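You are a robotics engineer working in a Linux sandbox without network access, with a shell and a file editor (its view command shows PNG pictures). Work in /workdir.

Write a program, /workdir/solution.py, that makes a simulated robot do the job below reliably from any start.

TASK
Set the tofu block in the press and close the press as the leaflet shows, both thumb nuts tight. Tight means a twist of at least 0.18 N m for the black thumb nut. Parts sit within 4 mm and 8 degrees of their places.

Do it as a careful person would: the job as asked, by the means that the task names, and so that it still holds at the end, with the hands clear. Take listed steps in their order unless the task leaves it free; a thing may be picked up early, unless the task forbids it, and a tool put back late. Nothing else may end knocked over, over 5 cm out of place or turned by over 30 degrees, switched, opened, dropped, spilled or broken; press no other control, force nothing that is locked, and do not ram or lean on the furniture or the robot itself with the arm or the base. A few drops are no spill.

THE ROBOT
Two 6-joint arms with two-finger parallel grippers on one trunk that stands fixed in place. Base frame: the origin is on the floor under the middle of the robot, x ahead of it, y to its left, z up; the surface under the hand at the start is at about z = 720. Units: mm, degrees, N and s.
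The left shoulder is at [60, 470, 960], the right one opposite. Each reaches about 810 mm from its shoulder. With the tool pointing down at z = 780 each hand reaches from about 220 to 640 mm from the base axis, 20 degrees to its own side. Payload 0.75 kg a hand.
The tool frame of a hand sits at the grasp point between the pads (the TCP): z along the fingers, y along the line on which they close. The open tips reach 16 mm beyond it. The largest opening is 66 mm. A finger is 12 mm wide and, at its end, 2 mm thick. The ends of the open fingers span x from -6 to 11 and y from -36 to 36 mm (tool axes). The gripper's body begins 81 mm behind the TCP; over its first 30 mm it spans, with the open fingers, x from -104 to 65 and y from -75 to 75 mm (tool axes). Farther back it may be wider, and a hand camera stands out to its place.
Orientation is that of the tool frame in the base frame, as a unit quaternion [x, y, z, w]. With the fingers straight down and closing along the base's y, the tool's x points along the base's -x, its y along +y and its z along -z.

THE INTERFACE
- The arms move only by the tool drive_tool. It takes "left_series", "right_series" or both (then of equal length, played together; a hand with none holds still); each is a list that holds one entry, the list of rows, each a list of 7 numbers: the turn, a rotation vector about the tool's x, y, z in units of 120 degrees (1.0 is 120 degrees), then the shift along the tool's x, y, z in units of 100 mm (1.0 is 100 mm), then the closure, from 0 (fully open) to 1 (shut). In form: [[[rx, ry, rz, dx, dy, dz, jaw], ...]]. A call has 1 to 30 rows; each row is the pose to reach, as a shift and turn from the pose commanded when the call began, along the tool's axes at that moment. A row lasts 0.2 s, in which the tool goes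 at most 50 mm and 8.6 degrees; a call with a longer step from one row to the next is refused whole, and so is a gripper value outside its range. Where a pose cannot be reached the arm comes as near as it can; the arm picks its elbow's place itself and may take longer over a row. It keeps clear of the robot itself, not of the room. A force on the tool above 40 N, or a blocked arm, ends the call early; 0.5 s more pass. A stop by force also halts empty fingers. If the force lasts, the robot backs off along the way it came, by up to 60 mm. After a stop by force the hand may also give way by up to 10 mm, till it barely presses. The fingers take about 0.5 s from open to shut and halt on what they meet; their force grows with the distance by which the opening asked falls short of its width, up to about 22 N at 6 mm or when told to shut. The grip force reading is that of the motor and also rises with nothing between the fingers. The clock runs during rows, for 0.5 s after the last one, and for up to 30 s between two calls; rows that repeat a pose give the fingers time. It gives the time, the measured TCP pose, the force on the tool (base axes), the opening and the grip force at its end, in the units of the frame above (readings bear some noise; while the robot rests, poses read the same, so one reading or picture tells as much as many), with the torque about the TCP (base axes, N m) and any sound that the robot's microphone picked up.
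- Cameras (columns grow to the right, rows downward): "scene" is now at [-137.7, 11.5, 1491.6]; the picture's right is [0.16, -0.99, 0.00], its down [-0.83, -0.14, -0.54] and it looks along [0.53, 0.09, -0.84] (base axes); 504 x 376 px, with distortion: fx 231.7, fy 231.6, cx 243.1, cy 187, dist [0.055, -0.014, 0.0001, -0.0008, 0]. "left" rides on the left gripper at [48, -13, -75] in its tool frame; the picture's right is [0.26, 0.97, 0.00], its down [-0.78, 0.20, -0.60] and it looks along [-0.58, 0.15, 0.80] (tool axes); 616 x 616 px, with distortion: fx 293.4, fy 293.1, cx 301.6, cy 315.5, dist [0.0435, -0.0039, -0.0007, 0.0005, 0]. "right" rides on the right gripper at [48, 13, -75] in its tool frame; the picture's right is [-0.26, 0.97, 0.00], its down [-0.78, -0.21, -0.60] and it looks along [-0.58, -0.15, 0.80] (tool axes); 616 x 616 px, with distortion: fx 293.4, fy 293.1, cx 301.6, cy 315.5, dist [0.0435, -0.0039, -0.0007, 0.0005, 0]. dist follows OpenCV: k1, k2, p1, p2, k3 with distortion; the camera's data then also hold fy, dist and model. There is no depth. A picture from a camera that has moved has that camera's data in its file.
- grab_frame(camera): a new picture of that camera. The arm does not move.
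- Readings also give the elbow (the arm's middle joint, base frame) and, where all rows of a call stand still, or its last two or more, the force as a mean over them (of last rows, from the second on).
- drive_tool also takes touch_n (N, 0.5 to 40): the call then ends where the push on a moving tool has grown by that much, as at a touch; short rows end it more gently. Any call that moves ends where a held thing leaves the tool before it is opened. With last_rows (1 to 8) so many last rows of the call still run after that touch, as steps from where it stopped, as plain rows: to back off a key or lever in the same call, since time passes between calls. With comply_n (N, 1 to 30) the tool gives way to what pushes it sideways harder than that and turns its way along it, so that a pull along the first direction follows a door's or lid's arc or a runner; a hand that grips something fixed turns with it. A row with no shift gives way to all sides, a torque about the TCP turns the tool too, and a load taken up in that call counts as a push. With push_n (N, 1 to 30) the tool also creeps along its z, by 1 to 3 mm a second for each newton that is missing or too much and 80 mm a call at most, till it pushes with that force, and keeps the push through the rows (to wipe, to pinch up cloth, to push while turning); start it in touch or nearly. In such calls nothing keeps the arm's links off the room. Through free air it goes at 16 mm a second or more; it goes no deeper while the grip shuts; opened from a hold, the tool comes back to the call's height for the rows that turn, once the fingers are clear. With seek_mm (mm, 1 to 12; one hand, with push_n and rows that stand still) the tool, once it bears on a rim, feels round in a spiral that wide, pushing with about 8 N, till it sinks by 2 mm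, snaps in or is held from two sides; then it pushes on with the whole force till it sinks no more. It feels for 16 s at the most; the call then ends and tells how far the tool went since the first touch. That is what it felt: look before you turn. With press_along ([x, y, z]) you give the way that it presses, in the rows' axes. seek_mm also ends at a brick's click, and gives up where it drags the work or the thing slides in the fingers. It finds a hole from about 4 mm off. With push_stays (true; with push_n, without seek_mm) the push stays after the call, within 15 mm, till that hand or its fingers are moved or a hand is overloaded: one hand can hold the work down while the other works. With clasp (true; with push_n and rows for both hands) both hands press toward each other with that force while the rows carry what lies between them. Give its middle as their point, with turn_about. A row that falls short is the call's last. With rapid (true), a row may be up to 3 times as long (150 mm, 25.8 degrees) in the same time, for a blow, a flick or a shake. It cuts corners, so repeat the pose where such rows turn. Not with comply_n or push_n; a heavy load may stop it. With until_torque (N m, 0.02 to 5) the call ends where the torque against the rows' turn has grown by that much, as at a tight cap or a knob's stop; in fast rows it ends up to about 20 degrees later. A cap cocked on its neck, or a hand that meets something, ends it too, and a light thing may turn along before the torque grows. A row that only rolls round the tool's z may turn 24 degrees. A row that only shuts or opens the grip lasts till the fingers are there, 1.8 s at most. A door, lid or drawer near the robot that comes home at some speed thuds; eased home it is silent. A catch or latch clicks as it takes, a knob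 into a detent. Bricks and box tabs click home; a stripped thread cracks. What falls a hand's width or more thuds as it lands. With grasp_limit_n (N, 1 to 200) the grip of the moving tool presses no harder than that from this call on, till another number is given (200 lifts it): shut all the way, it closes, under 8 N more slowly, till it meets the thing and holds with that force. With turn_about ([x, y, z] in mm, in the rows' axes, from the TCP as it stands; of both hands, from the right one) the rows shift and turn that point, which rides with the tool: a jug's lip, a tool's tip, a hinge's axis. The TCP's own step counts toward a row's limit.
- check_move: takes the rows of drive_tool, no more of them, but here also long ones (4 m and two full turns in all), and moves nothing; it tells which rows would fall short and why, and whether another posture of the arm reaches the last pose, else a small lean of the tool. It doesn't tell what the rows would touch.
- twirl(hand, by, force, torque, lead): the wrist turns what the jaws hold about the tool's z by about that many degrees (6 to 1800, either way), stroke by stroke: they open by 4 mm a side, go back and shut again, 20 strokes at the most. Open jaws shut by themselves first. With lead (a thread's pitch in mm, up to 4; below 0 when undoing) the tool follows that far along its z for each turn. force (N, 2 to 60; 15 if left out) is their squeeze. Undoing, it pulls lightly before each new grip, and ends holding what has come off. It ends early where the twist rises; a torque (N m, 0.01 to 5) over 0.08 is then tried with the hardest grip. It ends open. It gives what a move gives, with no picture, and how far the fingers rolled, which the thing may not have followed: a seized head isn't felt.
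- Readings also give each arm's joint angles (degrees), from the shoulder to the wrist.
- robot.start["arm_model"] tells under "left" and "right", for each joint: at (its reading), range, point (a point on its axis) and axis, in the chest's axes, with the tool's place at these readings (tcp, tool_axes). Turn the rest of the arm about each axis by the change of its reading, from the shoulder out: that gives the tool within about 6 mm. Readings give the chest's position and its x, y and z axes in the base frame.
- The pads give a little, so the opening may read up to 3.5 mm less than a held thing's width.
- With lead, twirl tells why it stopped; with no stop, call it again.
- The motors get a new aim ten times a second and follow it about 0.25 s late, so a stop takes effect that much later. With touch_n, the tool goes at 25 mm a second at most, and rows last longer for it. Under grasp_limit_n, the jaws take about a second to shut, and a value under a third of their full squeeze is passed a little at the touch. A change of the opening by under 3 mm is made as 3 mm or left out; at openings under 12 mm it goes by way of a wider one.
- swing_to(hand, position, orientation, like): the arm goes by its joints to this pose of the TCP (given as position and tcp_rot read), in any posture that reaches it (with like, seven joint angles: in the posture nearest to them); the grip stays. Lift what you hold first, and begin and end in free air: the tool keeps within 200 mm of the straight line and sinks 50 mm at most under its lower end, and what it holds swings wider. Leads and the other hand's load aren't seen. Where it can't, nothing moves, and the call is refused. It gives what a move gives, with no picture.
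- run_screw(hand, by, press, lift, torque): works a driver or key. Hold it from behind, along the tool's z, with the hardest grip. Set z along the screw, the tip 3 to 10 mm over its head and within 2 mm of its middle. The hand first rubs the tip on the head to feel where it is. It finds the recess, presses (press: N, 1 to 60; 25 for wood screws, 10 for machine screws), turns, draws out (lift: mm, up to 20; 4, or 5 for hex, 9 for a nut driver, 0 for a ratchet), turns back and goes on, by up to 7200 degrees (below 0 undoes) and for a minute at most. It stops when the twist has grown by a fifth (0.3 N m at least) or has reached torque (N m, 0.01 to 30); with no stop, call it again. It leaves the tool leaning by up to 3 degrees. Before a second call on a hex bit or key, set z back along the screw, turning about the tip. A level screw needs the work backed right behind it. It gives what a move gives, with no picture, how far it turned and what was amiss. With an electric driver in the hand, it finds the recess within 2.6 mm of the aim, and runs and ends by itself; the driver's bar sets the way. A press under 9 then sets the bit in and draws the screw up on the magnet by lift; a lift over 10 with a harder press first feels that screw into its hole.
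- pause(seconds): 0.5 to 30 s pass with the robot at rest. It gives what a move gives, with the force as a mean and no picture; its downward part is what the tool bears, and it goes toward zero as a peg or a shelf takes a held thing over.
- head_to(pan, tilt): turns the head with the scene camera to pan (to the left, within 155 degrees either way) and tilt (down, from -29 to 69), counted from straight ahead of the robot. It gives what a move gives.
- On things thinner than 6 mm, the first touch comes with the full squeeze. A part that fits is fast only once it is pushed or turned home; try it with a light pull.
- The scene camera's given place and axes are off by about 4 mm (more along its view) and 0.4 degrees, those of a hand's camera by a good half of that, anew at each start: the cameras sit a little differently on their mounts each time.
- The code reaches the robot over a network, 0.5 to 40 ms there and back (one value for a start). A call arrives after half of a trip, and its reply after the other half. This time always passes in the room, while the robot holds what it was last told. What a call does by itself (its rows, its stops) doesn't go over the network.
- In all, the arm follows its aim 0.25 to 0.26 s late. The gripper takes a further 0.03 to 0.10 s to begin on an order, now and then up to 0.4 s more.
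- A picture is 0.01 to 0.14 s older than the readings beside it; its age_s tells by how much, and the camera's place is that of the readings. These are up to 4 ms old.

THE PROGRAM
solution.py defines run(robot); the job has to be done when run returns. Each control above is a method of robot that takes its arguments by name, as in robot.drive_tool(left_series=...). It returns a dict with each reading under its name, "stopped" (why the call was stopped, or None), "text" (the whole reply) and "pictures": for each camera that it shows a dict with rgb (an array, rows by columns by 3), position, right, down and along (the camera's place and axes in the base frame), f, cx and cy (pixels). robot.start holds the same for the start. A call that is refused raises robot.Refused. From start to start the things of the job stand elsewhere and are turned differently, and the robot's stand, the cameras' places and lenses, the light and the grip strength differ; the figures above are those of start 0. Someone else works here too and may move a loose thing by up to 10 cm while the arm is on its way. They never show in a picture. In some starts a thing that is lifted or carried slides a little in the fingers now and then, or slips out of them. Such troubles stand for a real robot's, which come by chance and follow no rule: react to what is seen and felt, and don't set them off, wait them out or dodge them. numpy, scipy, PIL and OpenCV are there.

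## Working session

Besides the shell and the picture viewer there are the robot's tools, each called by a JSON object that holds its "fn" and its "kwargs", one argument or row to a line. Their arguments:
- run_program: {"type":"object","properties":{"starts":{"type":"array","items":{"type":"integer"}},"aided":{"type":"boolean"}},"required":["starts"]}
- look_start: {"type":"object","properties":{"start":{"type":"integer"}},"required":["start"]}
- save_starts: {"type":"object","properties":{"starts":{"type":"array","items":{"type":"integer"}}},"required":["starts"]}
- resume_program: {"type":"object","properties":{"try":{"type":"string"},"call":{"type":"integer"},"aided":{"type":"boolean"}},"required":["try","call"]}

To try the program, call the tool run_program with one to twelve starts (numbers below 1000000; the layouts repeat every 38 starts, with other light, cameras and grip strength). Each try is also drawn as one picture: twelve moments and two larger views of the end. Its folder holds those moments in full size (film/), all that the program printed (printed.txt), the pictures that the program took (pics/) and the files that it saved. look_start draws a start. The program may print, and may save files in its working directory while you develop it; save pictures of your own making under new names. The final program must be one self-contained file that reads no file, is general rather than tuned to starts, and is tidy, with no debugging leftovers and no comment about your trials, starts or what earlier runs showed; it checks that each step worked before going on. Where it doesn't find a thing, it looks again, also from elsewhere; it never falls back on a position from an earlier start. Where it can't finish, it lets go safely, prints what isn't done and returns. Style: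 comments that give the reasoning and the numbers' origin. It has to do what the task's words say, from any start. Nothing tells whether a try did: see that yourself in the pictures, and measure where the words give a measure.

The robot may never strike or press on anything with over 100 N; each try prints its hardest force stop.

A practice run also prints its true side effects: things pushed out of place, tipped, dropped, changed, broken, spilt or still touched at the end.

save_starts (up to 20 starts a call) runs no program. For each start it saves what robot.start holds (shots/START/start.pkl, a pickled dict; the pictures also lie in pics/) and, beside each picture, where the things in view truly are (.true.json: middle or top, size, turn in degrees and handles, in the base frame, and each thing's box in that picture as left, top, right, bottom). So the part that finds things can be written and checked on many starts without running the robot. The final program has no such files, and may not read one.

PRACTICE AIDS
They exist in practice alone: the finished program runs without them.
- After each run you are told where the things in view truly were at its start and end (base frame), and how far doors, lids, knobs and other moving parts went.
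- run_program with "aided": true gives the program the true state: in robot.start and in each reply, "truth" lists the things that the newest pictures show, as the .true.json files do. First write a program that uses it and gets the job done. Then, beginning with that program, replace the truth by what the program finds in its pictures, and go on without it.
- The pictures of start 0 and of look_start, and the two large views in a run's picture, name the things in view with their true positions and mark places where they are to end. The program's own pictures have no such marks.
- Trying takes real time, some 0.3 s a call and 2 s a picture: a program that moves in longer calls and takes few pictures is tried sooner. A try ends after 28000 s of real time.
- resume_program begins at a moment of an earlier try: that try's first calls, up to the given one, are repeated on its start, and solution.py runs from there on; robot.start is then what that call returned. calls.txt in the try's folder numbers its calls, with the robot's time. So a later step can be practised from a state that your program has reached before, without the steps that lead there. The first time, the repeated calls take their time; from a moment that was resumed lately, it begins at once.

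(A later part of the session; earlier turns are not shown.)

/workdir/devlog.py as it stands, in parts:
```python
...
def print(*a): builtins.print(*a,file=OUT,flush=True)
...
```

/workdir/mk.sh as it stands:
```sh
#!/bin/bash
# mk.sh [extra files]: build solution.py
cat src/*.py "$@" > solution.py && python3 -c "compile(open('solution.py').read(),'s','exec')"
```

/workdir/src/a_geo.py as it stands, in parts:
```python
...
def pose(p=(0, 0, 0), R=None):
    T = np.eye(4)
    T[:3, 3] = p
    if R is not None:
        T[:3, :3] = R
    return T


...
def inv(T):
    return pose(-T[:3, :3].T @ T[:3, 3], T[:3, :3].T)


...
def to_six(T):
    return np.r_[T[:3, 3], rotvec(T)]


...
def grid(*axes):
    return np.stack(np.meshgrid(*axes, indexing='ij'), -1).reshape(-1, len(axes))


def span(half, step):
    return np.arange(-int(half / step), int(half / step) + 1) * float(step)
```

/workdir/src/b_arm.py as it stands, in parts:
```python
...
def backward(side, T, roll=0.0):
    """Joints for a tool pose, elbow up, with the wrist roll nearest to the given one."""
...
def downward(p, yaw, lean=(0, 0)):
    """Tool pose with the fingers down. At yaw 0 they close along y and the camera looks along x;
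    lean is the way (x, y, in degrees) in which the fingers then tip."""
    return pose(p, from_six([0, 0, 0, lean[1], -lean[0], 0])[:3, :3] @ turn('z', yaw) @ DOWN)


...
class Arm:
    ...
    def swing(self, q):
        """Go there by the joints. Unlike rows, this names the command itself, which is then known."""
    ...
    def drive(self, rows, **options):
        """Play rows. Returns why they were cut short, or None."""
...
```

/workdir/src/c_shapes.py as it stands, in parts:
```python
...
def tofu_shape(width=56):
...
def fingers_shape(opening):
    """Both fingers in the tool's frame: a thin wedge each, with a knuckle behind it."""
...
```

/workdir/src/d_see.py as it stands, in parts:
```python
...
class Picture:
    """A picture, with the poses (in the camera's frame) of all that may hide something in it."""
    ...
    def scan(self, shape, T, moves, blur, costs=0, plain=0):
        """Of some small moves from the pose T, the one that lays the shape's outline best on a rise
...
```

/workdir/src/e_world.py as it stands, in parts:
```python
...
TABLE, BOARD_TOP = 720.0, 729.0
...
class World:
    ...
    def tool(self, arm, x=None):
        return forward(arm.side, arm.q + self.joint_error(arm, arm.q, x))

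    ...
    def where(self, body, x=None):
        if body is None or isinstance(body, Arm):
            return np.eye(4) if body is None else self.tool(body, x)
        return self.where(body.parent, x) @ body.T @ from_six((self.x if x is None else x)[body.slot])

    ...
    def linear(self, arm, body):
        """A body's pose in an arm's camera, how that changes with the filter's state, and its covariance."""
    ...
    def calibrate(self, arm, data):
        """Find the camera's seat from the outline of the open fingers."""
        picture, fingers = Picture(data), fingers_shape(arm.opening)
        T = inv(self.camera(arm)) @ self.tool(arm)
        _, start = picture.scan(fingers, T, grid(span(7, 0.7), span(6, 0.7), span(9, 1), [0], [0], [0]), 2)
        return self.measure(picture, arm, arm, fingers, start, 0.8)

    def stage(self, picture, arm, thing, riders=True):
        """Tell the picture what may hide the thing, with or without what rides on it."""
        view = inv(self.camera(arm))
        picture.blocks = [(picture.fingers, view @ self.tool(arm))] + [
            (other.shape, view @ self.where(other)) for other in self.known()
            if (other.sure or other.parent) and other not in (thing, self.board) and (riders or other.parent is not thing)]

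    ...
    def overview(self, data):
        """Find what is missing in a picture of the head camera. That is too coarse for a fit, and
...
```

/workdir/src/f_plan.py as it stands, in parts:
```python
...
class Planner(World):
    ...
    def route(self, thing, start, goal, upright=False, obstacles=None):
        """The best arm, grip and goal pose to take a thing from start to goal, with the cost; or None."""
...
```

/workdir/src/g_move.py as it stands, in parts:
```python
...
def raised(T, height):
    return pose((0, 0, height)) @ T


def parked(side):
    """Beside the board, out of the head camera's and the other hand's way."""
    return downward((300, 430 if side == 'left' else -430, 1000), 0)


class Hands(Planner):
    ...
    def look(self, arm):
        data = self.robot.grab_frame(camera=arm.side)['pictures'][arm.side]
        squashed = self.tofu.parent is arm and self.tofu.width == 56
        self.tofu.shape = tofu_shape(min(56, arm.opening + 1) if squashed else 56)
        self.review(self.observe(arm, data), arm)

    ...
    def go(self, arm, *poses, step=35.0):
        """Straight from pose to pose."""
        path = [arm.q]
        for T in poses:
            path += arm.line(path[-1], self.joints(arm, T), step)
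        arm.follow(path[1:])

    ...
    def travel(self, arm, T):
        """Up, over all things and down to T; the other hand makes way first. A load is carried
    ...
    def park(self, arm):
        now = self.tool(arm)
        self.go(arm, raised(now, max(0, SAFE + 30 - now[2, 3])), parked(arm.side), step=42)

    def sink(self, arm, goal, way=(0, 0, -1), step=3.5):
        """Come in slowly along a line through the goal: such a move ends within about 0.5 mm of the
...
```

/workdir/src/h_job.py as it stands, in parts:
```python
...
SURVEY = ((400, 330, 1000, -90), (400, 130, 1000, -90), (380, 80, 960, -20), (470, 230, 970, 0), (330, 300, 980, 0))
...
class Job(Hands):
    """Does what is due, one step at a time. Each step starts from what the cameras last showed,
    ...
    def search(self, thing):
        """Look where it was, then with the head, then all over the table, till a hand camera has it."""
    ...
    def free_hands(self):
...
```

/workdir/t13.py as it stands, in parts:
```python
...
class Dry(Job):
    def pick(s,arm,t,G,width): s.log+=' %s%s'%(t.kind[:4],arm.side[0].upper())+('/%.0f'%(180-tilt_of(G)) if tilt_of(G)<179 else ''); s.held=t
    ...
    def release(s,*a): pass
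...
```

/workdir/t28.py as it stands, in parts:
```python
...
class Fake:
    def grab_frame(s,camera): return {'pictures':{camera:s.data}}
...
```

View /workdir/v/b.png

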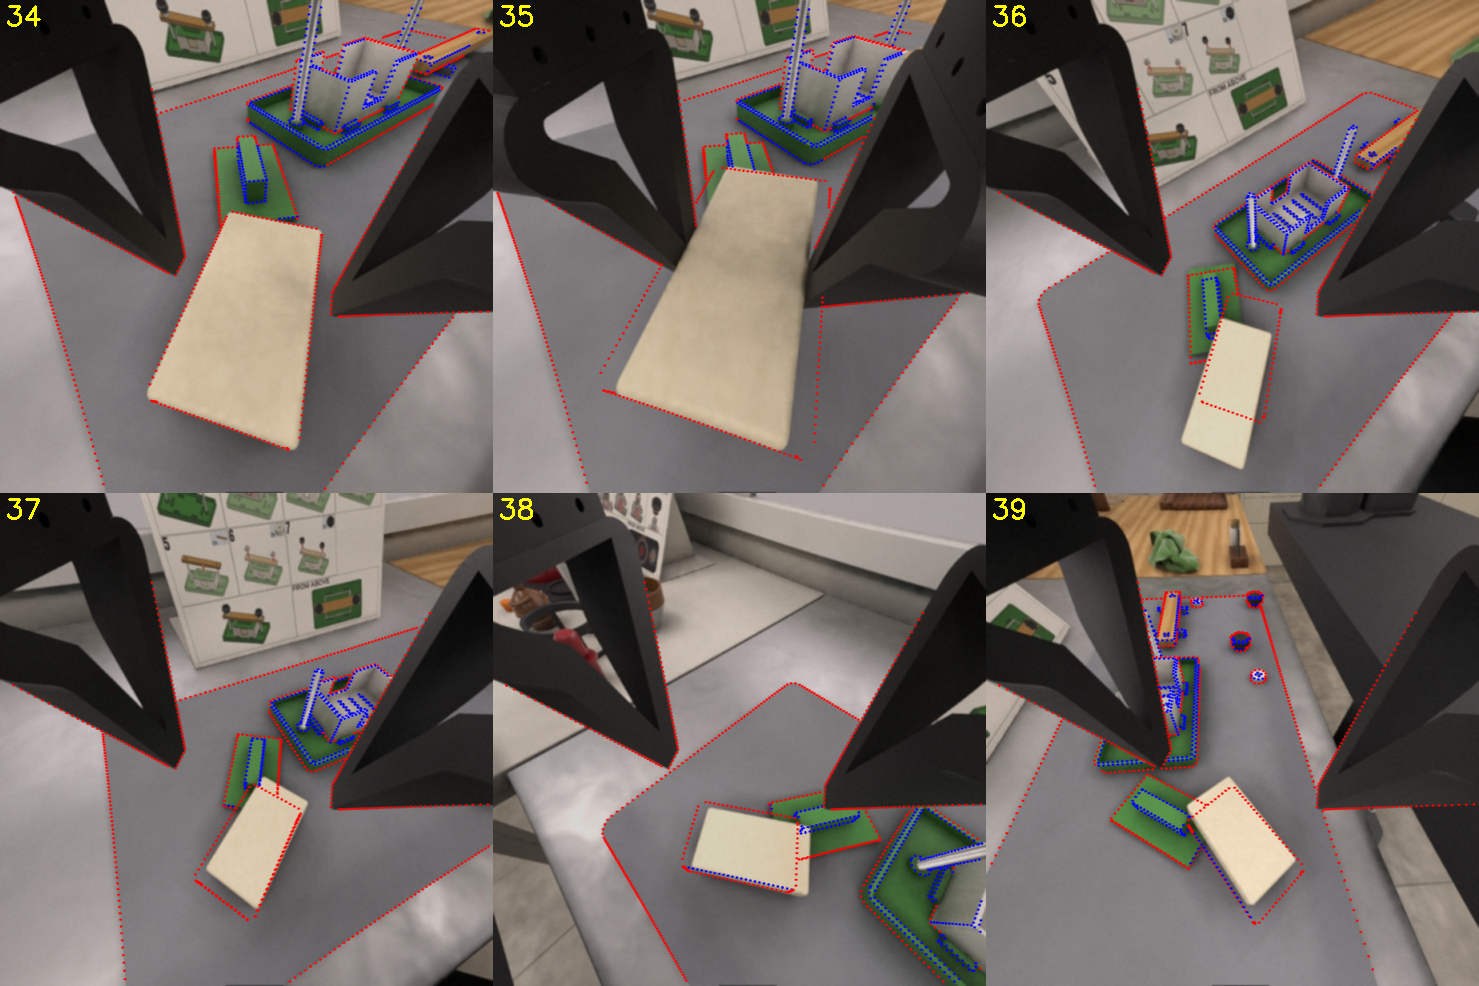

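View /workdir/v/a.png

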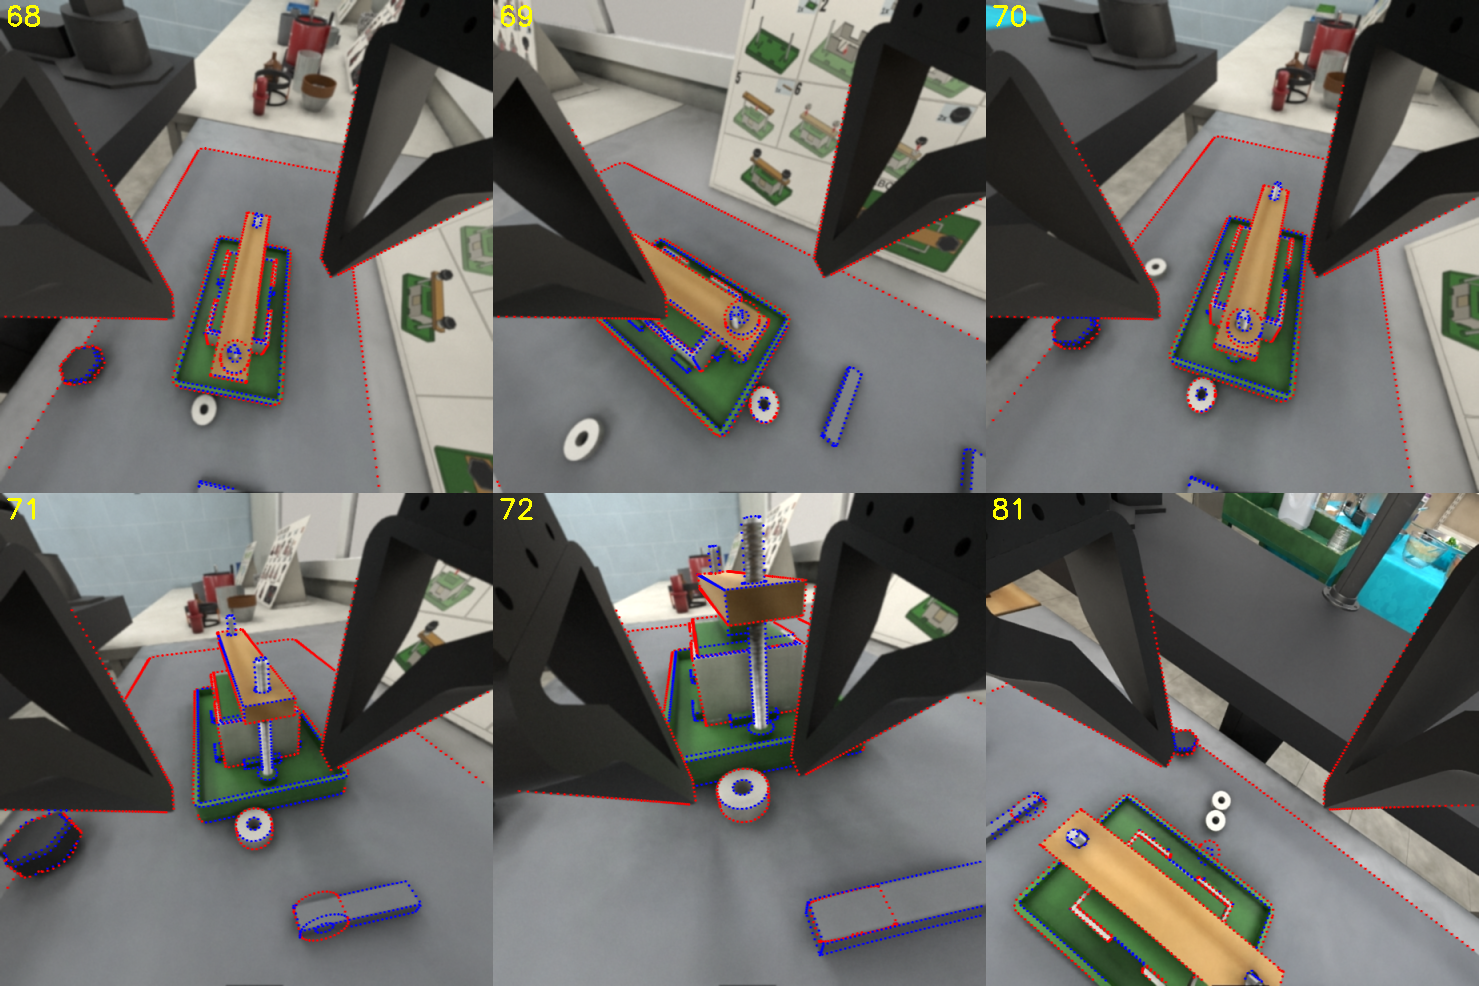

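```bash
cd /workdir && for f in runs/0[12][4-9]*/out.txt runs/02*/out.txt runs/03*/out.txt; do awk -v f=$f '/== (install|aside) tofu/{t=1} t&&/STOPPED/{s=s" STOP"} t&&/gripped/{print f,$2,$3,s; t=0; s=""}' $f; done | sort -u; grep -l "tofu" exp*.py; grep -v "pic\|settle\|sink" runs/016_start*/out.txt | cut -c1-150 | head -120
```

```text
runs/024_start0/out.txt 46.1 7.4 
runs/024_start0/out.txt 46.4 8.4 
runs/026_start13/out.txt 46.6 6.4 
runs/026_start26/out.txt 46.2 6.3  STOP
runs/026_start3/out.txt 46.7 6.7 
runs/028_start0/out.txt 45.8 6.8 
runs/028_start11/out.txt 46.2 5.8 
runs/028_start13/out.txt 46.4 6.8 
runs/028_start15/out.txt 46.4 6.6 
runs/028_start26/out.txt 45.9 6.7 
runs/028_start3/out.txt 46.7 6.6 
runs/028_start5/out.txt 46.2 5.6 
runs/028_start5/out.txt 46.3 6.3 
runs/028_start7/out.txt 47.7 6.6 
runs/031_start10/out.txt 46.5 6.4 
runs/031_start11/out.txt 47.5 5.7 
runs/031_start23/out.txt 46.1 5.7 
runs/031_start37/out.txt 47.5 5.7 
runs/031_start4/out.txt 46.8 6.3 
runs/031_start5/out.txt 47.5 5.4 
runs/031_start8/out.txt 47.9 4.3 
runs/031_start8/out.txt 47.9 5.5 
runs/032_start12/out.txt 43.9 3.7  STOP STOP
runs/032_start14/out.txt 45.4 6.3 
runs/032_start14/out.txt 45.6 5.9 
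runs/032_start17/out.txt 46.2 5.6 
runs/032_start17/out.txt 46.5 5.7 
runs/032_start19/out.txt 46.4 5.9 
runs/032_start19/out.txt 46.9 7.5 
runs/032_start20/out.txt 46.2 6.1 
runs/032_start20/out.txt 46.2 6.5 
runs/032_start22/out.txt 45.7 6.6 
runs/032_start22/out.txt 46.1 6.4 
exp3.py
exp4.py
exp5.py
exp6.py
runs/016_start0/out.txt:COMMAND 47
runs/016_start0/out.txt:   [18] drive_tool STOPPED: stopped in row 2 (left hand): the held thing left the tool; the commanded pose is now the measured
runs/016_start0/out.txt:   gripped 46.7 0.0
runs/016_start0/out.txt:46.7 0.0
runs/016_start0/out.txt:46.7 0.1
runs/016_start0/out.txt:COMMAND 45.5
runs/016_start1/out.txt:COMMAND 47
runs/016_start1/out.txt:   gripped 48.3 3.9
runs/016_start1/out.txt:48.2 3.7
runs/016_start1/out.txt:48.2 3.6
runs/016_start1/out.txt:COMMAND 45.5
runs/016_start1/out.txt:   gripped 46.8 4.8
runs/016_start1/out.txt:46.8 4.8
runs/016_start1/out.txt:46.8 5.5
runs/016_start1/out.txt:COMMAND 43
runs/016_start1/out.txt:   gripped 44.5 6.7
runs/016_start1/out.txt:44.5 6.3
runs/016_start1/out.txt:44.5 6.0
runs/016_start2/out.txt:COMMAND 47
runs/016_start2/out.txt:   gripped 48.2 3.6
runs/016_start2/out.txt:48.0 3.7
runs/016_start2/out.txt:48.0 3.7
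runs/016_start2/out.txt:COMMAND 45.5
runs/016_start2/out.txt:   gripped 47.0 4.5
runs/016_start2/out.txt:47.0 3.7
runs/016_start2/out.txt:47.0 4.7
runs/016_start2/out.txt:COMMAND 42
runs/016_start2/out.txt:   gripped 44.0 7.4
runs/016_start2/out.txt:44.2 7.4
runs/016_start2/out.txt:44.2 7.5
runs/016_start6/out.txt:COMMAND 47
runs/016_start6/out.txt:   [17] drive_tool STOPPED: stopped in row 2 (left hand): the held thing left the tool; the commanded pose is now the measured
runs/016_start6/out.txt:   gripped 46.2 5.6
runs/016_start6/out.txt:46.2 5.9
runs/016_start6/out.txt:46.2 5.4
runs/016_start6/out.txt:COMMAND 45.5
runs/016_start6/out.txt:   gripped 46.7 4.9
runs/016_start6/out.txt:46.7 5.4
runs/016_start6/out.txt:46.7 5.0
runs/016_start6/out.txt:COMMAND 41
runs/016_start6/out.txt:   gripped 42.4 8.0
runs/016_start6/out.txt:42.1 7.0
runs/016_start6/out.txt:42.1 6.9
```

```bash
cd /workdir && tail -40 runs/016_start0/solution.py | head -5; grep -n "COMMAND" -B25 -A25 runs/016_start0/solution.py | cut -c1-200 | head -90; ls runs | grep "^01[1-5]"; sed -n 108,122p runs/032_start12/calls.txt | cut -c1-300
```

```text
        def call(**kw):
            s.n+=1; rep=f(**kw); s.last=rep; s.t=rep.get('time_s',s.t)
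            if rep.get('stopped'): print('   [%d] %s STOPPED: %s'%(s.n,name,rep['stopped']))
            if 'sound' in rep['text'].lower() or 'hear' in rep['text'].lower(): print('   [%d] sound'%s.n,[l for l in rep['text'].split('\n') if 'sound' in l.lower() or 'hear' in l.lower()])
            return rep
1144-    def release(self, arm, thing, parent):
1145-        self.put(thing, self.where(thing), [1, 1, 1.5, 1.5, 1.5, 1.5], parent)
1146-        arm.grip(HOLD[thing.kind][1])
1147-        self.go(arm, self.tool(arm) @ pose((0, 0, -60)), step=15)
1148-        arm.grip(66)
1149-        self.look(arm)
1150-
1151-
1152-def parked(side):
1153-    """Beside the board, out of the head camera's and the other hand's way."""
1154-    return downward((300, 430 if side == 'left' else -430, 1000), 0)
1155-
1156-def run(robot):
1157-    w=Hands(robot)
1158-    for a in w.arms: a.swing(backward(a.side,parked(a.side)))
1159-    robot.head_to(pan=0,tilt=55)
1160-    w.overview(robot.grab_frame(camera='scene')['pictures']['scene'])
1161-    a=w.left
1162-    for k,(p,yaw) in enumerate((((400,330,1000),-90),((330,300,980),0))):
1163-        w.travel(a,downward(p,yaw))
1164-        if k==0: w.calibrate(a,robot.grab_frame(camera=a.side)['pictures'][a.side])
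1165-        w.look(a)
1166-    t=w.tofu; T=w.where(t)
1167-    last=min(((313,44),(238,43),(274,42),(327,41)),key=lambda p:abs(p[0]-T[1,3]))[1]
1168-    for c in (47,45.5,last):
1169:        HOLD['tofu']=(56,66,(c,200)); print('COMMAND',c); T=w.where(t)
1170-        _,a,G,end=w.route(t,T,T); w.G=G
1171-        w.pick(a,t,G); U=raised(w.tool(a),30)
1172-        try:
1173-            w.go(a,U,step=6); print(a.opening,a.reply['left_grip_force'])
1174-            w.go(a,raised(U,100),pose((60,0,100))@U,U); w.look(a); print(a.opening,a.reply['left_grip_force'])
1175-            w.go(a,raised(U,-27),step=6)
1176-        except Setback: a.aim=a.q.copy()
1177-        a.grip(66); w.put(t,*w.resting(t,w.where(t))); w.go(a,raised(U,60)); w.look(a)
1178-    w.park(a)
1179-
1180-# ---- dev logging
1181-import pickle, time, os
1182-np.set_printoptions(precision=2, suppress=True, linewidth=200)
1183-NAMES = {'tofu press base': 'base', 'press basket': 'basket', 'tofu block': 'tofu', 'pressing plate': 'plate', 'cross bar': 'bar', 'white collar': 'collar', 'black thumb nut': 'nut','grey prep bo
1184-class Spy:
1185-    def __init__(s, robot):
1186-        s.r=robot; s.start=robot.start; s.Refused=robot.Refused; s.n=0; s.last=None; s.t=0
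1187-    def __getattr__(s,name):
1188-        f=getattr(s.r,name)
1189-        def call(**kw):
1190-            s.n+=1; rep=f(**kw); s.last=rep; s.t=rep.get('time_s',s.t)
1191-            if rep.get('stopped'): print('   [%d] %s STOPPED: %s'%(s.n,name,rep['stopped']))
1192-            if 'sound' in rep['text'].lower() or 'hear' in rep['text'].lower(): print('   [%d] sound'%s.n,[l for l in rep['text'].split('\n') if 'sound' in l.lower() or 'hear' in l.lower()])
1193-            return rep
1194-        return call
011_start0
011_start11
011_start13
011_start15
011_start3
011_start30
011_start33
011_start36
011_start6
011_start9
012_start13
013_start0
013_start13
014_start0
014_start1
014_start2
014_start6
015_start0
015_start1
015_start2
015_start6
108 209.2 s grab_frame
109 214.7 s drive_tool
110 216.8 s drive_tool
111 216.8 s grab_frame
112 220.1 s drive_tool
113 220.1 s grab_frame
114 223.6 s drive_tool
115 226.6 s drive_tool
116 227.9 s swing_to
117 229.1 s drive_tool
118 229.8 s swing_to
119 230.7 s drive_tool
120 232.2 s drive_tool
121 232.2 s grab_frame
122 235.6 s drive_tool
```

```bash
cd /workdir && for r in 013 014 015; do for d in runs/${r}_*; do echo "## $d"; cat $d/printed.txt $d/out.txt 2>/dev/null | grep -v "pic\|settle\|sink" | cut -c1-170 | head -34; done; done | head -230; sed -n 1,60p exp4.py | cut -c1-220
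```

```text
## runs/013_start0
trail [-0.16  0.34 -0.05  0.22  0.41 -0.12]
pause [ 0.01  0.06  0.09  0.   -0.08  0.01]
pause [-0.    0.06  0.24 -0.   -0.15 -0.  ]
pause [ 0.    0.1   0.26 -0.   -0.13  0.  ]
pause [ 0.03  0.11  0.32  0.   -0.19  0.01]
same [ 0.03  0.12  0.32  0.   -0.19  0.01]
same [ 0.03  0.14  0.32  0.   -0.17  0.01]
same [ 0.03  0.17  0.31  0.   -0.16  0.01]
joint 3
0.1:-0.00 0.2:0.00 0.3:0.00 0.4:0.00 0.5:0.01 0.6:0.49 0.7:0.54 0.6:0.53 0.5:0.53 0.4:0.53 0.3:0.21 0.2:0.17 0.1:0.17 -0.0:0.17 -0.1:0.11 -0.2:-0.22 -0.3:-0.22 -0.4:-0.22
  others [ 0.1   0.34  0.1  -0.65 -0.23  0.06] trail [-0.04  0.84  0.37 -0.03  0.02 -0.05]
joint 4
0.1:0.04 0.2:0.04 0.3:0.05 0.4:0.00 0.5:0.03 0.6:0.60 0.7:0.62 0.6:0.66 0.5:0.69 0.4:0.72 0.3:0.23 0.2:0.32 0.1:0.32 0.0:0.60 -0.1:-0.25 -0.2:-0.30 -0.3:-0.30 -0.4:-0.30 
  others [ 0.03  0.16 -0.01  0.12  0.03  0.04] trail [-0.    1.01  0.36  0.09  0.45 -0.01]
joint 0
0.1:0.00 0.2:0.01 0.3:0.02 0.4:0.10 0.5:0.45 0.6:0.43 0.7:0.45 0.6:0.48 0.5:0.48 0.4:0.48 0.3:0.47 0.2:0.36 0.1:0.28 0.0:0.19 -0.1:0.08 -0.2:-0.13 -0.3:-0.21 -0.4:-0.26 -
  others [-0.26  0.13 -0.08 -0.01 -0.25 -0.1 ] trail [ 0.14  1.14  0.28  0.09  0.2  -0.1 ]
joint 5
0.1:-0.00 0.2:-0.01 0.3:-0.01 0.4:0.40 0.5:0.51 0.6:0.49 0.7:0.48 0.6:0.48 0.5:0.48 0.4:0.48 0.3:0.49 0.2:0.49 0.1:0.49 0.0:-0.08 -0.1:-0.08 -0.2:-0.09 -0.3:-0.09 -0.4:-0
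  others [-0.16  0.04 -0.02 -0.04 -0.17 -0.27] trail [-0.02  1.17  0.25  0.04  0.03  0.02]
## runs/013_start13
trail [ 0.13  0.32  1.29  0.23 -0.83  0.03]
pause [-0.01 -0.    0.08 -0.   -0.03 -0.  ]
pause [-0.02  0.01  0.14 -0.05 -0.05 -0.  ]
pause [-0.02  0.02  0.17 -0.05 -0.06 -0.  ]
pause [-0.02  0.01  0.27 -0.05 -0.14 -0.01]
same [-0.02 -0.01  0.34 -0.06 -0.17 -0.01]
same [-0.02  0.    0.36 -0.06 -0.17 -0.01]
same [-0.03  0.04  0.38 -0.06 -0.16 -0.01]
joint 3
0.1:0.04 0.2:0.05 0.3:0.05 0.4:0.05 0.5:0.05 0.6:0.05 0.7:0.74 0.6:0.43 0.5:0.43 0.4:0.42 0.3:0.41 0.2:0.41 0.1:0.19 0.0:0.25 -0.1:-0.16 -0.2:-0.23 -0.3:-0.23 -0.4:-0.23 
  others [-0.13  0.49 -1.08 -0.51  0.85 -0.03] trail [-0.04  0.86  0.59  0.06 -0.15 -0.01]
joint 4
0.1:-0.03 0.2:0.12 0.3:0.08 0.4:0.08 0.5:0.08 0.6:0.11 0.7:0.08 0.6:0.08 0.5:0.09 0.4:0.14 0.3:0.36 0.2:0.35 0.1:0.39 0.0:0.38 -0.1:0.37 -0.2:0.37 -0.3:-0.31 -0.4:-0.32 -
  others [ 0.    0.09  0.1   0.15 -0.15 -0.01] trail [-0.03  0.95  0.68  0.22  0.1  -0.02]
joint 0
0.1:0.01 0.2:0.01 0.3:0.01 0.4:0.16 0.5:0.29 0.6:0.45 0.7:0.49 0.6:0.50 0.5:0.51 0.4:0.49 0.3:0.43 0.2:0.38 0.1:0.20 0.0:0.15 -0.1:0.05 -0.2:-0.09 -0.3:-0.15 -0.4:-0.23 -
  others [-0.15  0.05 -0.03 -0.08 -0.26  0.13] trail [ 0.22  1.    0.65  0.13 -0.16  0.12]
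joint 5
0.1:-0.00 0.2:-0.00 0.3:-0.01 0.4:0.10 0.5:0.10 0.6:0.11 0.7:0.29 0.6:0.29 0.5:0.29 0.4:0.29 0.3:0.29 0.2:0.28 0.1:0.28 0.0:0.28 -0.1:0.09 -0.2:-0.03 -0.3:-0.03 -0.4:-0.0
  others [-0.12  0.    0.15 -0.06 -0.19 -0.05] trail [ 0.09  1.    0.8   0.07 -0.34  0.47]
## runs/014_start0
FORCE 5.5
   gripped 49.9 4.4
48.0 3.0 [-0.1, -0.2, -3.5]
48.0 3.1 [1.2, -0.1, -4.6]
   [25] drive_tool STOPPED: stopped in row 1 (left hand): the held thing left the tool; the commanded pose is now the measured one
Traceback (most recent call last):
  File "solution.py", line 1217, in run
    try: _run(spy)
         ~~~~^^^^^
  File "solution.py", line 1173, in run
    w.go(a,raised(U,-25),step=6); a.grip(66,force); w.go(a,raised(U,20)); w.look(a); w.park(a)
    ~~~~^^^^^^^^^^^^^^^^^^^^^^^^
  File "solution.py", line 1062, in go
    raise Setback('the arm was stopped: ' + arm.reply['stopped'])
<run_path>.Setback: the arm was stopped: stopped in row 1 (left hand): the held thing left the tool; the commanded pose is now the measured one
## runs/014_start1
FORCE 6.3
   gripped 49.6 3.7
   [19] drive_tool STOPPED: stopped in row 6 (left hand): the held thing left the tool; the commanded pose is now the measured one
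Traceback (most recent call last):
  File "solution.py", line 1217, in run
    try: _run(spy)
         ~~~~^^^^^
  File "solution.py", line 1170, in run
    w.go(a,raised(w.tool(a),30),step=6); w.look(a); print(a.opening,a.reply['left_grip_force'],a.reply['left_force'])
    ~~~~^^^^^^^^^^^^^^^^^^^^^^^^^^^^^^^
  File "solution.py", line 1062, in go
    raise Setback('the arm was stopped: ' + arm.reply['stopped'])
<run_path>.Setback: the arm was stopped: stopped in row 6 (left hand): the held thing left the tool; the commanded pose is now the measured one
## runs/014_start2
FORCE 7.0
   gripped 48.8 4.8
46.0 6.2 [-0.2, 0.2, -4.5]
46.0 5.7 [1.0, -0.7, -4.2]
## runs/014_start6
FORCE 9
   gripped 46.4 6.5
Traceback (most recent call last):
  File "solution.py", line 1217, in run
    try: _run(spy)
         ~~~~^^^^^
  File "solution.py", line 1169, in run
  File "solution.py", line 1049, in look
  File "solution.py", line 1202, in observe
    t=held[0]; E=inv(self.where(self.base))@self.where(t); s+=' | held %s rel %s'%(to_six(inv(getattr(self,'G',np.eye(4))@np.eye(4))@inv(t.T)).round(1),np.r_[E[:3,3],wrap
                     ~~~~~~~~~~^^^^^^^^^^^
  File "solution.py", line 694, in where
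    return self.where(body.parent, x) @ body.T @ from_six((self.x if x is None else x)[body.slot])
           ~~~~~~~~~~~~~~~~~~~~~~~~~~~^~~~~~~~
ValueError: matmul: Input operand 1 does not have enough dimensions (has 0, gufunc core with signature (n?,k),(k,m?)->(n?,m?) requires 1)
## runs/015_start0
FORCE 7
   gripped 48.3 5.0
45.8 5.4 [0.2, 0.0, -3.5]
45.8 5.5 [0.1, 0.5, -3.8]
## runs/015_start1
FORCE 8.5
   gripped 47.2 5.8
45.9 6.1 [0.1, -0.1, -4.0]
45.9 6.1 [0.7, -0.2, -4.5]
## runs/015_start2
FORCE 11
   gripped 46.2 8.3
42.2 8.8 [-1.8, 0.0, -5.0]
41.2 9.4 [0.5, -0.8, -5.2]
## runs/015_start6
FORCE 200
   gripped 29.4 23.0
20.0 28.6 [-1.0, -0.2, -4.8]
20.0 29.1 [-1.2, -0.5, -4.8]

def run(robot):
    w=Hands(robot)
    for a in w.arms: a.swing(backward(a.side,parked(a.side)))
    robot.head_to(pan=0,tilt=55)
    w.overview(robot.grab_frame(camera='scene')['pictures']['scene'])
    a=w.left
    for k,(p,yaw) in enumerate((((400,330,1000),-90),((330,300,980),0))):
        w.travel(a,downward(p,yaw))
        if k==0: w.calibrate(a,robot.grab_frame(camera=a.side)['pictures'][a.side])
        w.look(a)
    t=w.tofu; T=w.where(t)
    last=min(((313,44),(238,43),(274,42),(327,41)),key=lambda p:abs(p[0]-T[1,3]))[1]
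    for c in (47,45.5,last):
        HOLD['tofu']=(56,66,(c,200)); print('COMMAND',c); T=w.where(t)
        _,a,G,end=w.route(t,T,T); w.G=G
        w.pick(a,t,G); U=raised(w.tool(a),30)
        try:
            w.go(a,U,step=6); print(a.opening,a.reply['left_grip_force'])
            w.go(a,raised(U,100),pose((60,0,100))@U,U); w.look(a); print(a.opening,a.reply['left_grip_force'])
            w.go(a,raised(U,-27),step=6)
        except Setback: a.aim=a.q.copy()
        a.grip(66); w.put(t,*w.resting(t,w.where(t))); w.go(a,raised(U,60)); w.look(a)
    w.park(a)
```

```bash
cd /workdir && cat > exp15.py <<'E'

# ---- dev: tofu grips
def run(robot):
    w=Job(robot)
    for a in w.arms: a.swing(backward(a.side,parked(a.side)))
    robot.head_to(pan=0,tilt=55)
    w.overview(robot.grab_frame(camera='scene')['pictures']['scene'])
    a=w.left
    for k,(x,y,z,yaw) in enumerate(SURVEY):
        if k in (1,2): continue
        w.travel(a,downward((x,y,z),yaw))
        if k==0: w.calibrate(a,robot.grab_frame(camera=a.side)['pictures'][a.side])
        w.look(a)
    t=w.tofu; _grip=a.grip; L=[0]
    def grip(opening,force=200,slowly=False):
        if not slowly: return _grip(opening,force)
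        a.jaw=1.0; s=''
        for k in range(3):
            stop=a.drive([[0]*6+[1.0]]*(2 if k else 1),grasp_limit_n=L[0]); s+=' | t%.1f %s %s %s'%(robot.t,a.opening,a.squeeze,'STOP' if stop else '')
        print('== grip',L[0],s)
    a.grip=grip; w.holds=lambda arm,thing: not arm.lost and 40<arm.opening<58
    for L[0] in (5.5,4.5,3.5,5.5,6.5,5.5):
        try:
            T=w.where(t); r=w.route(t,T,T); w.G=r.grip
            if r.arm is not a: break
            w.pick(a,t,r.grip,r.width); U=raised(w.tool(a),30)
            w.go(a,U,step=8); w.look(a); T0=t.T.copy()
            w.go(a,raised(U,70),pose((40,-100,70))@U,raised(U,70),U,step=25); w.look(a); print('== carried',a.opening,a.squeeze,to_six(inv(T0)@t.T).round(1))
            w.sink(a,t.came_from@inv(t.T)); w.release(a,t,BOARD_TOP)
        except Setback as e:
            print('== SETBACK',e); w.free_hands()
            if not t.sure: w.search(t)
        pic=Picture(robot.grab_frame(camera='left')['pictures']['left']); pic.fingers=fingers_shape(66); w.stage(pic,a,t); E,_,S=w.linear(a,t)
        sc=[(pic.scan(tofu_shape(b),E,grid(span(1,.5),span(4,.25),[0],[0],[0],span(1,.5)),0.8)[0],b) for b in np.arange(46,58,0.5)]
        print('== width',max(sc)[1],round(max(sc)[0],2))
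    w.park(a)
E
./mk.sh exp15.py devlog.py
```

```text
(no output)
```

{"fn": "run_program", "kwargs": {
  "starts": [12,14,19,22,4,23],
  "aided": true
}}

```text
start 12: the program ran to its end; ended at 235 s after 134 calls; force stops 0; side effects: none; picture: runs/033_start12/film.png
truly, at the start (base frame, mm): press basket middle [447.0, 302.0, 752.0], turned 169.0 degrees; tofu block middle [312.0, 273.0, 747.0], turned -54.0 degrees; pressing plate middle [336.0, 91.0, 743.0], turned 59.0 degrees; cross bar middle [437.0, -205.0, 745.0], turned -90.0 degrees; white collar middle [282.0, -19.0, 734.0], turned -65.0 degrees; white collar middle [386.0, -282.0, 734.0], turned -129.0 degrees; black thumb nut middle [256.0, -270.0, 740.0], turned -98.0 degrees; black thumb nut middle [303.0, -109.0, 740.0], turned -167.0 degrees; grey prep board middle [407.0, 20.0, 729.0], turned -90.0 degrees; tofu press base middle [487.0, 20.0, 782.0], turned -90.0 degrees; tofu press leaflet middle [738.0, -5.0, 853.0], turned -90.0 degrees
truly, at the end (base frame, mm): press basket middle [447.0, 302.0, 752.0], turned 169.0 degrees; tofu block middle [320.0, 264.0, 747.0], turned -56.0 degrees; pressing plate middle [336.0, 91.0, 743.0], turned 59.0 degrees; cross bar middle [437.0, -205.0, 745.0], turned -90.0 degrees; white collar middle [282.0, -19.0, 734.0], turned -65.0 degrees; white collar middle [386.0, -282.0, 734.0], turned -129.0 degrees; black thumb nut middle [256.0, -270.0, 740.0], turned -98.0 degrees; black thumb nut middle [303.0, -109.0, 740.0], turned -167.0 degrees; black sign middle [268.0, -565.0, 762.0], turned -90.0 degrees; red pusher middle [342.0, 590.0, 763.0], turned -90.0 degrees; sign foot middle [267.0, -565.0, 731.0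], turned -90.0 degrees; toothpick cup middle [267.0, -670.0, 755.0], turned 90.0 degrees; green napkin middle [471.0, -605.0, 738.0], its own corners [[543.0, -727.0, 721.0], [516.0, -637.0, 721.0], [410.0, -557.0, 722.0], [541.0, -621.0, 721.0]], 21% lying open; black wiper cage middle [362.0, 700.0, 750.0], turned -90.0 degrees; cone strainer middle [497.0, 690.0, 756.0], turned -90.0 degrees
calls 134 pics 30 sim 235 real 473 cpu 85 {'swing_to': 14, 'head_to': 1, 'grab_frame': 80, 'drive_tool': 285}

start 14: the program ran to its end; ended at 204 s after 120 calls; force stops 0; side effects: none; picture: runs/033_start14/film.png
truly, at the start (base frame, mm): press basket middle [453.0, 253.0, 752.0], turned -19.0 degrees; tofu block middle [304.0, 284.0, 747.0], turned 168.0 degrees; pressing plate middle [293.0, 176.0, 743.0], turned 55.0 degrees; cross bar middle [437.0, -205.0, 745.0], turned -90.0 degrees; white collar middle [276.0, -130.0, 734.0], turned 150.0 degrees; white collar middle [512.0, -261.0, 734.0], turned -94.0 degrees; black thumb nut middle [385.0, 35.0, 740.0], turned -178.0 degrees; black thumb nut middle [341.0, -288.0, 740.0], turned -172.0 degrees; grey prep board middle [407.0, 20.0, 729.0], turned -90.0 degrees; tofu press base middle [487.0, 20.0, 782.0], turned -90.0 degrees; tofu press leaflet middle [728.0, 28.0, 853.0], turned -100.0 degrees
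truly, at the end (base frame, mm): press basket middle [453.0, 253.0, 752.0], turned -19.0 degrees; tofu block middle [307.0, 283.0, 747.0], turned 167.0 degrees; pressing plate middle [293.0, 176.0, 743.0], turned 55.0 degrees; cross bar middle [437.0, -205.0, 745.0], turned -90.0 degrees; white collar middle [276.0, -130.0, 734.0], turned 150.0 degrees; white collar middle [512.0, -261.0, 734.0], turned -94.0 degrees; black thumb nut middle [385.0, 35.0, 740.0], turned -178.0 degrees; black thumb nut middle [341.0, -288.0, 740.0], turned -172.0 degrees; black sign middle [268.0, -565.0, 762.0], turned -90.0 degrees; red pusher middle [342.0, 590.0, 763.0], turned -90.0 degrees; sign foot middle [267.0, -565.0, 731.0], turned -90.0 degrees; toothpick cup middle [267.0, -670.0, 755.0], turned 90.0 degrees; green napkin middle [471.0, -605.0, 738.0], its own corners [[543.0, -727.0, 721.0], [516.0, -637.0, 721.0], [410.0, -557.0, 722.0], [541.0, -621.0, 721.0]], 21% lying open; black wiper cage middle [362.0, 700.0, 750.0], turned -90.0 degrees; cone strainer middle [497.0, 690.0, 756.0], turned -90.0 degrees
calls 120 pics 33 sim 204 real 440 cpu 60 {'swing_to': 4, 'head_to': 1, 'grab_frame': 88, 'drive_tool': 280}

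start 19: the program ran to its end; ended at 186 s after 123 calls; force stops 0; side effects: none; picture: runs/033_start19/film.png
truly, at the start (base frame, mm): press basket middle [515.0, 247.0, 752.0], turned -47.0 degrees; tofu block middle [337.0, 264.0, 747.0], turned -136.0 degrees; pressing plate middle [285.0, 102.0, 743.0], turned 177.0 degrees; cross bar middle [437.0, -155.0, 745.0], turned -90.0 degrees; white collar middle [375.0, -218.0, 734.0], turned 110.0 degrees; white collar middle [276.0, -21.0, 734.0], turned 90.0 degrees; black thumb nut middle [533.0, -126.0, 740.0], turned 14.0 degrees; black thumb nut middle [272.0, 30.0, 740.0], turned 178.0 degrees; grey prep board middle [407.0, 70.0, 729.0], turned -90.0 degrees; tofu press base middle [487.0, 70.0, 782.0], turned -90.0 degrees; tofu press leaflet middle [727.0, 101.0, 853.0], turned -93.0 degrees
truly, at the end (base frame, mm): press basket middle [515.0, 247.0, 752.0], turned -47.0 degrees; tofu block middle [336.0, 264.0, 747.0], turned -135.0 degrees; pressing plate middle [285.0, 102.0, 743.0], turned 177.0 degrees; cross bar middle [437.0, -155.0, 745.0], turned -90.0 degrees; white collar middle [375.0, -218.0, 734.0], turned 110.0 degrees; white collar middle [276.0, -21.0, 734.0], turned 90.0 degrees; black thumb nut middle [533.0, -126.0, 740.0], turned 14.0 degrees; black thumb nut middle [272.0, 30.0, 740.0], turned 178.0 degrees; black sign middle [268.0, -515.0, 762.0], turned -90.0 degrees; sign foot middle [267.0, -515.0, 731.0], turned -90.0 degrees; toothpick cup middle [267.0, -620.0, 755.0], turned 90.0 degrees; red pusher middle [342.0, 640.0, 763.0], turned -90.0 degrees; green napkin middle [471.0, -555.0, 738.0], its own corners [[544.0, -677.0, 721.0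], [516.0, -587.0, 721.0], [410.0, -507.0, 722.0], [541.0, -571.0, 721.0]], 21% lying open; black wiper cage middle [362.0, 750.0, 750.0], turned -90.0 degrees; cone strainer middle [497.0, 740.0, 756.0], turned -90.0 degrees
calls 123 pics 33 sim 186 real 391 cpu 35 {'swing_to': 4, 'head_to': 1, 'grab_frame': 87, 'drive_tool': 258}

start 22: the program ran to its end; ended at 178 s after 120 calls; force stops 0; side effects: none; picture: runs/033_start22/film.png
truly, at the start (base frame, mm): press basket middle [515.0, 230.0, 752.0], turned -94.0 degrees; tofu block middle [408.0, 234.0, 747.0], turned -176.0 degrees; pressing plate middle [428.0, 62.0, 743.0], turned -98.0 degrees; cross bar middle [487.0, -205.0, 745.0], turned -90.0 degrees; white collar middle [574.0, -228.0, 734.0], turned 0.0 degrees; white collar middle [368.0, 166.0, 734.0], turned -40.0 degrees; black thumb nut middle [309.0, 102.0, 740.0], turned -69.0 degrees; black thumb nut middle [306.0, -90.0, 740.0], turned 96.0 degrees; grey prep board middle [457.0, 20.0, 729.0], turned -90.0 degrees; tofu press base middle [537.0, 20.0, 782.0], turned -90.0 degrees
truly, at the end (base frame, mm): press basket middle [515.0, 230.0, 752.0], turned -94.0 degrees; tofu block middle [409.0, 234.0, 747.0], turned -176.0 degrees; pressing plate middle [428.0, 62.0, 743.0], turned -98.0 degrees; cross bar middle [487.0, -205.0, 745.0], turned -90.0 degrees; white collar middle [574.0, -228.0, 734.0], turned 0.0 degrees; white collar middle [368.0, 166.0, 734.0], turned -40.0 degrees; black thumb nut middle [309.0, 102.0, 740.0], turned -69.0 degrees; black thumb nut middle [306.0, -90.0, 740.0], turned 96.0 degrees; black sign middle [318.0, -565.0, 762.0], turned -90.0 degrees; red pusher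 middle [392.0, 590.0, 763.0], turned -90.0 degrees; sign foot middle [317.0, -565.0, 731.0], turned -90.0 degrees; toothpick cup middle [317.0, -670.0, 755.0], turned 90.0 degrees; black wiper cage middle [412.0, 700.0, 750.0], turned -90.0 degrees; green napkin middle [521.0, -605.0, 738.0], its own corners [[593.0, -727.0, 721.0], [566.0, -637.0, 721.0], [460.0, -557.0, 722.0], [591.0, -621.0, 721.0]], 21% lying open; cone strainer middle [547.0, 690.0, 756.0], turned -90.0 degrees
calls 120 pics 33 sim 178 real 385 cpu 34 {'swing_to': 4, 'head_to': 1, 'grab_frame': 84, 'drive_tool': 256}

start 4: the program ran to its end; ended at 227 s after 128 calls; force stops 0; side effects: none; picture: runs/033_start4/film.png
truly, at the start (base frame, mm): press basket middle [525.0, 265.0, 752.0], turned -14.0 degrees; tofu block middle [322.0, 280.0, 747.0], turned -90.0 degrees; pressing plate middle [298.0, 176.0, 743.0], turned 0.0 degrees; cross bar middle [437.0, -155.0, 745.0], turned -90.0 degrees; white collar middle [274.0, -69.0, 734.0], turned 21.0 degrees; white collar middle [382.0, 77.0, 734.0], turned 64.0 degrees; black thumb nut middle [380.0, -77.0, 740.0], turned 143.0 degrees; black thumb nut middle [537.0, -73.0, 740.0], turned -35.0 degrees; grey prep board middle [407.0, 70.0, 729.0], turned -90.0 degrees; tofu press base middle [487.0, 70.0, 782.0], turned -90.0 degrees; tofu press leaflet middle [722.0, -6.0, 853.0], turned -84.0 degrees
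truly, at the end (base frame, mm): press basket middle [525.0, 265.0, 752.0], turned -14.0 degrees; tofu block middle [343.0, 280.0, 747.0], turned -89.0 degrees; pressing plate middle [298.0, 176.0, 743.0], turned 0.0 degrees; cross bar middle [437.0, -155.0, 745.0], turned -90.0 degrees; white collar middle [274.0, -69.0, 734.0], turned 21.0 degrees; white collar middle [382.0, 77.0, 734.0], turned 64.0 degrees; black thumb nut middle [380.0, -77.0, 740.0], turned 143.0 degrees; black thumb nut middle [537.0, -73.0, 740.0], turned -35.0 degrees; black sign middle [268.0, -515.0, 762.0], turned -90.0 degrees; sign foot middle [267.0, -515.0, 731.0], turned -90.0 degrees; toothpick cup middle [267.0, -620.0, 755.0], turned 90.0 degrees; red pusher middle [342.0, 640.0, 763.0], turned -90.0 degrees; green napkin middle [471.0, -555.0, 738.0], its own corners [[544.0, -677.0, 721.0], [516.0, -587.0, 721.0], [410.0, -507.0, 722.0], [541.0, -571.0, 721.0]], 21% lying open; black wiper cage middle [362.0, 750.0, 750.0], turned -90.0 degrees; cone strainer middle [497.0, 740.0, 756.0], turned -90.0 degrees
calls 128 pics 31 sim 227 real 464 cpu 76 {'swing_to': 16, 'head_to': 1, 'grab_frame': 84, 'drive_tool': 277}

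start 23: the program ran to its end; ended at 172 s after 112 calls; force stops 0; side effects: none; picture: runs/033_start23/film.png
truly, at the start (base frame, mm): press basket middle [494.0, 199.0, 752.0], turned -101.0 degrees; tofu block middle [364.0, 244.0, 747.0], turned 30.0 degrees; pressing plate middle [359.0, 68.0, 743.0], turned -17.0 degrees; cross bar middle [437.0, -205.0, 745.0], turned -90.0 degrees; white collar middle [268.0, 108.0, 734.0], turned -24.0 degrees; white collar middle [394.0, -48.0, 734.0], turned -117.0 degrees; black thumb nut middle [378.0, -126.0, 740.0], turned -120.0 degrees; black thumb nut middle [256.0, -2.0, 740.0], turned -48.0 degrees; grey prep board middle [407.0, 20.0, 729.0], turned -90.0 degrees; tofu press base middle [487.0, 20.0, 782.0], turned -90.0 degrees
truly, at the end (base frame, mm): press basket middle [494.0, 199.0, 752.0], turned -101.0 degrees; tofu block middle [373.0, 311.0, 747.0], turned 27.0 degrees; pressing plate middle [359.0, 68.0, 743.0], turned -17.0 degrees; cross bar middle [437.0, -205.0, 745.0], turned -90.0 degrees; white collar middle [268.0, 108.0, 734.0], turned -24.0 degrees; white collar middle [394.0, -48.0, 734.0], turned -117.0 degrees; black thumb nut middle [378.0, -126.0, 740.0], turned -120.0 degrees; black thumb nut middle [256.0, -2.0, 740.0], turned -48.0 degrees; black sign middle [268.0, -565.0, 762.0], turned -90.0 degrees; red pusher middle [342.0, 590.0, 763.0], turned -90.0 degrees; sign foot middle [267.0, -565.0, 731.0], turned -90.0 degrees; toothpick cup middle [267.0, -670.0, 755.0], turned 90.0 degrees; green napkin middle [471.0, -605.0, 738.0], its own corners [[543.0, -727.0, 721.0], [516.0, -637.0, 721.0], [410.0, -557.0, 722.0], [541.0, -621.0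, 721.0]], 21% lying open; black wiper cage middle [362.0, 700.0, 750.0], turned -90.0 degrees; cone strainer middle [497.0, 690.0, 756.0], turned -90.0 degrees
calls 112 pics 30 sim 172 real 376 cpu 43 {'swing_to': 6, 'head_to': 1, 'grab_frame': 82, 'drive_tool': 235}
```

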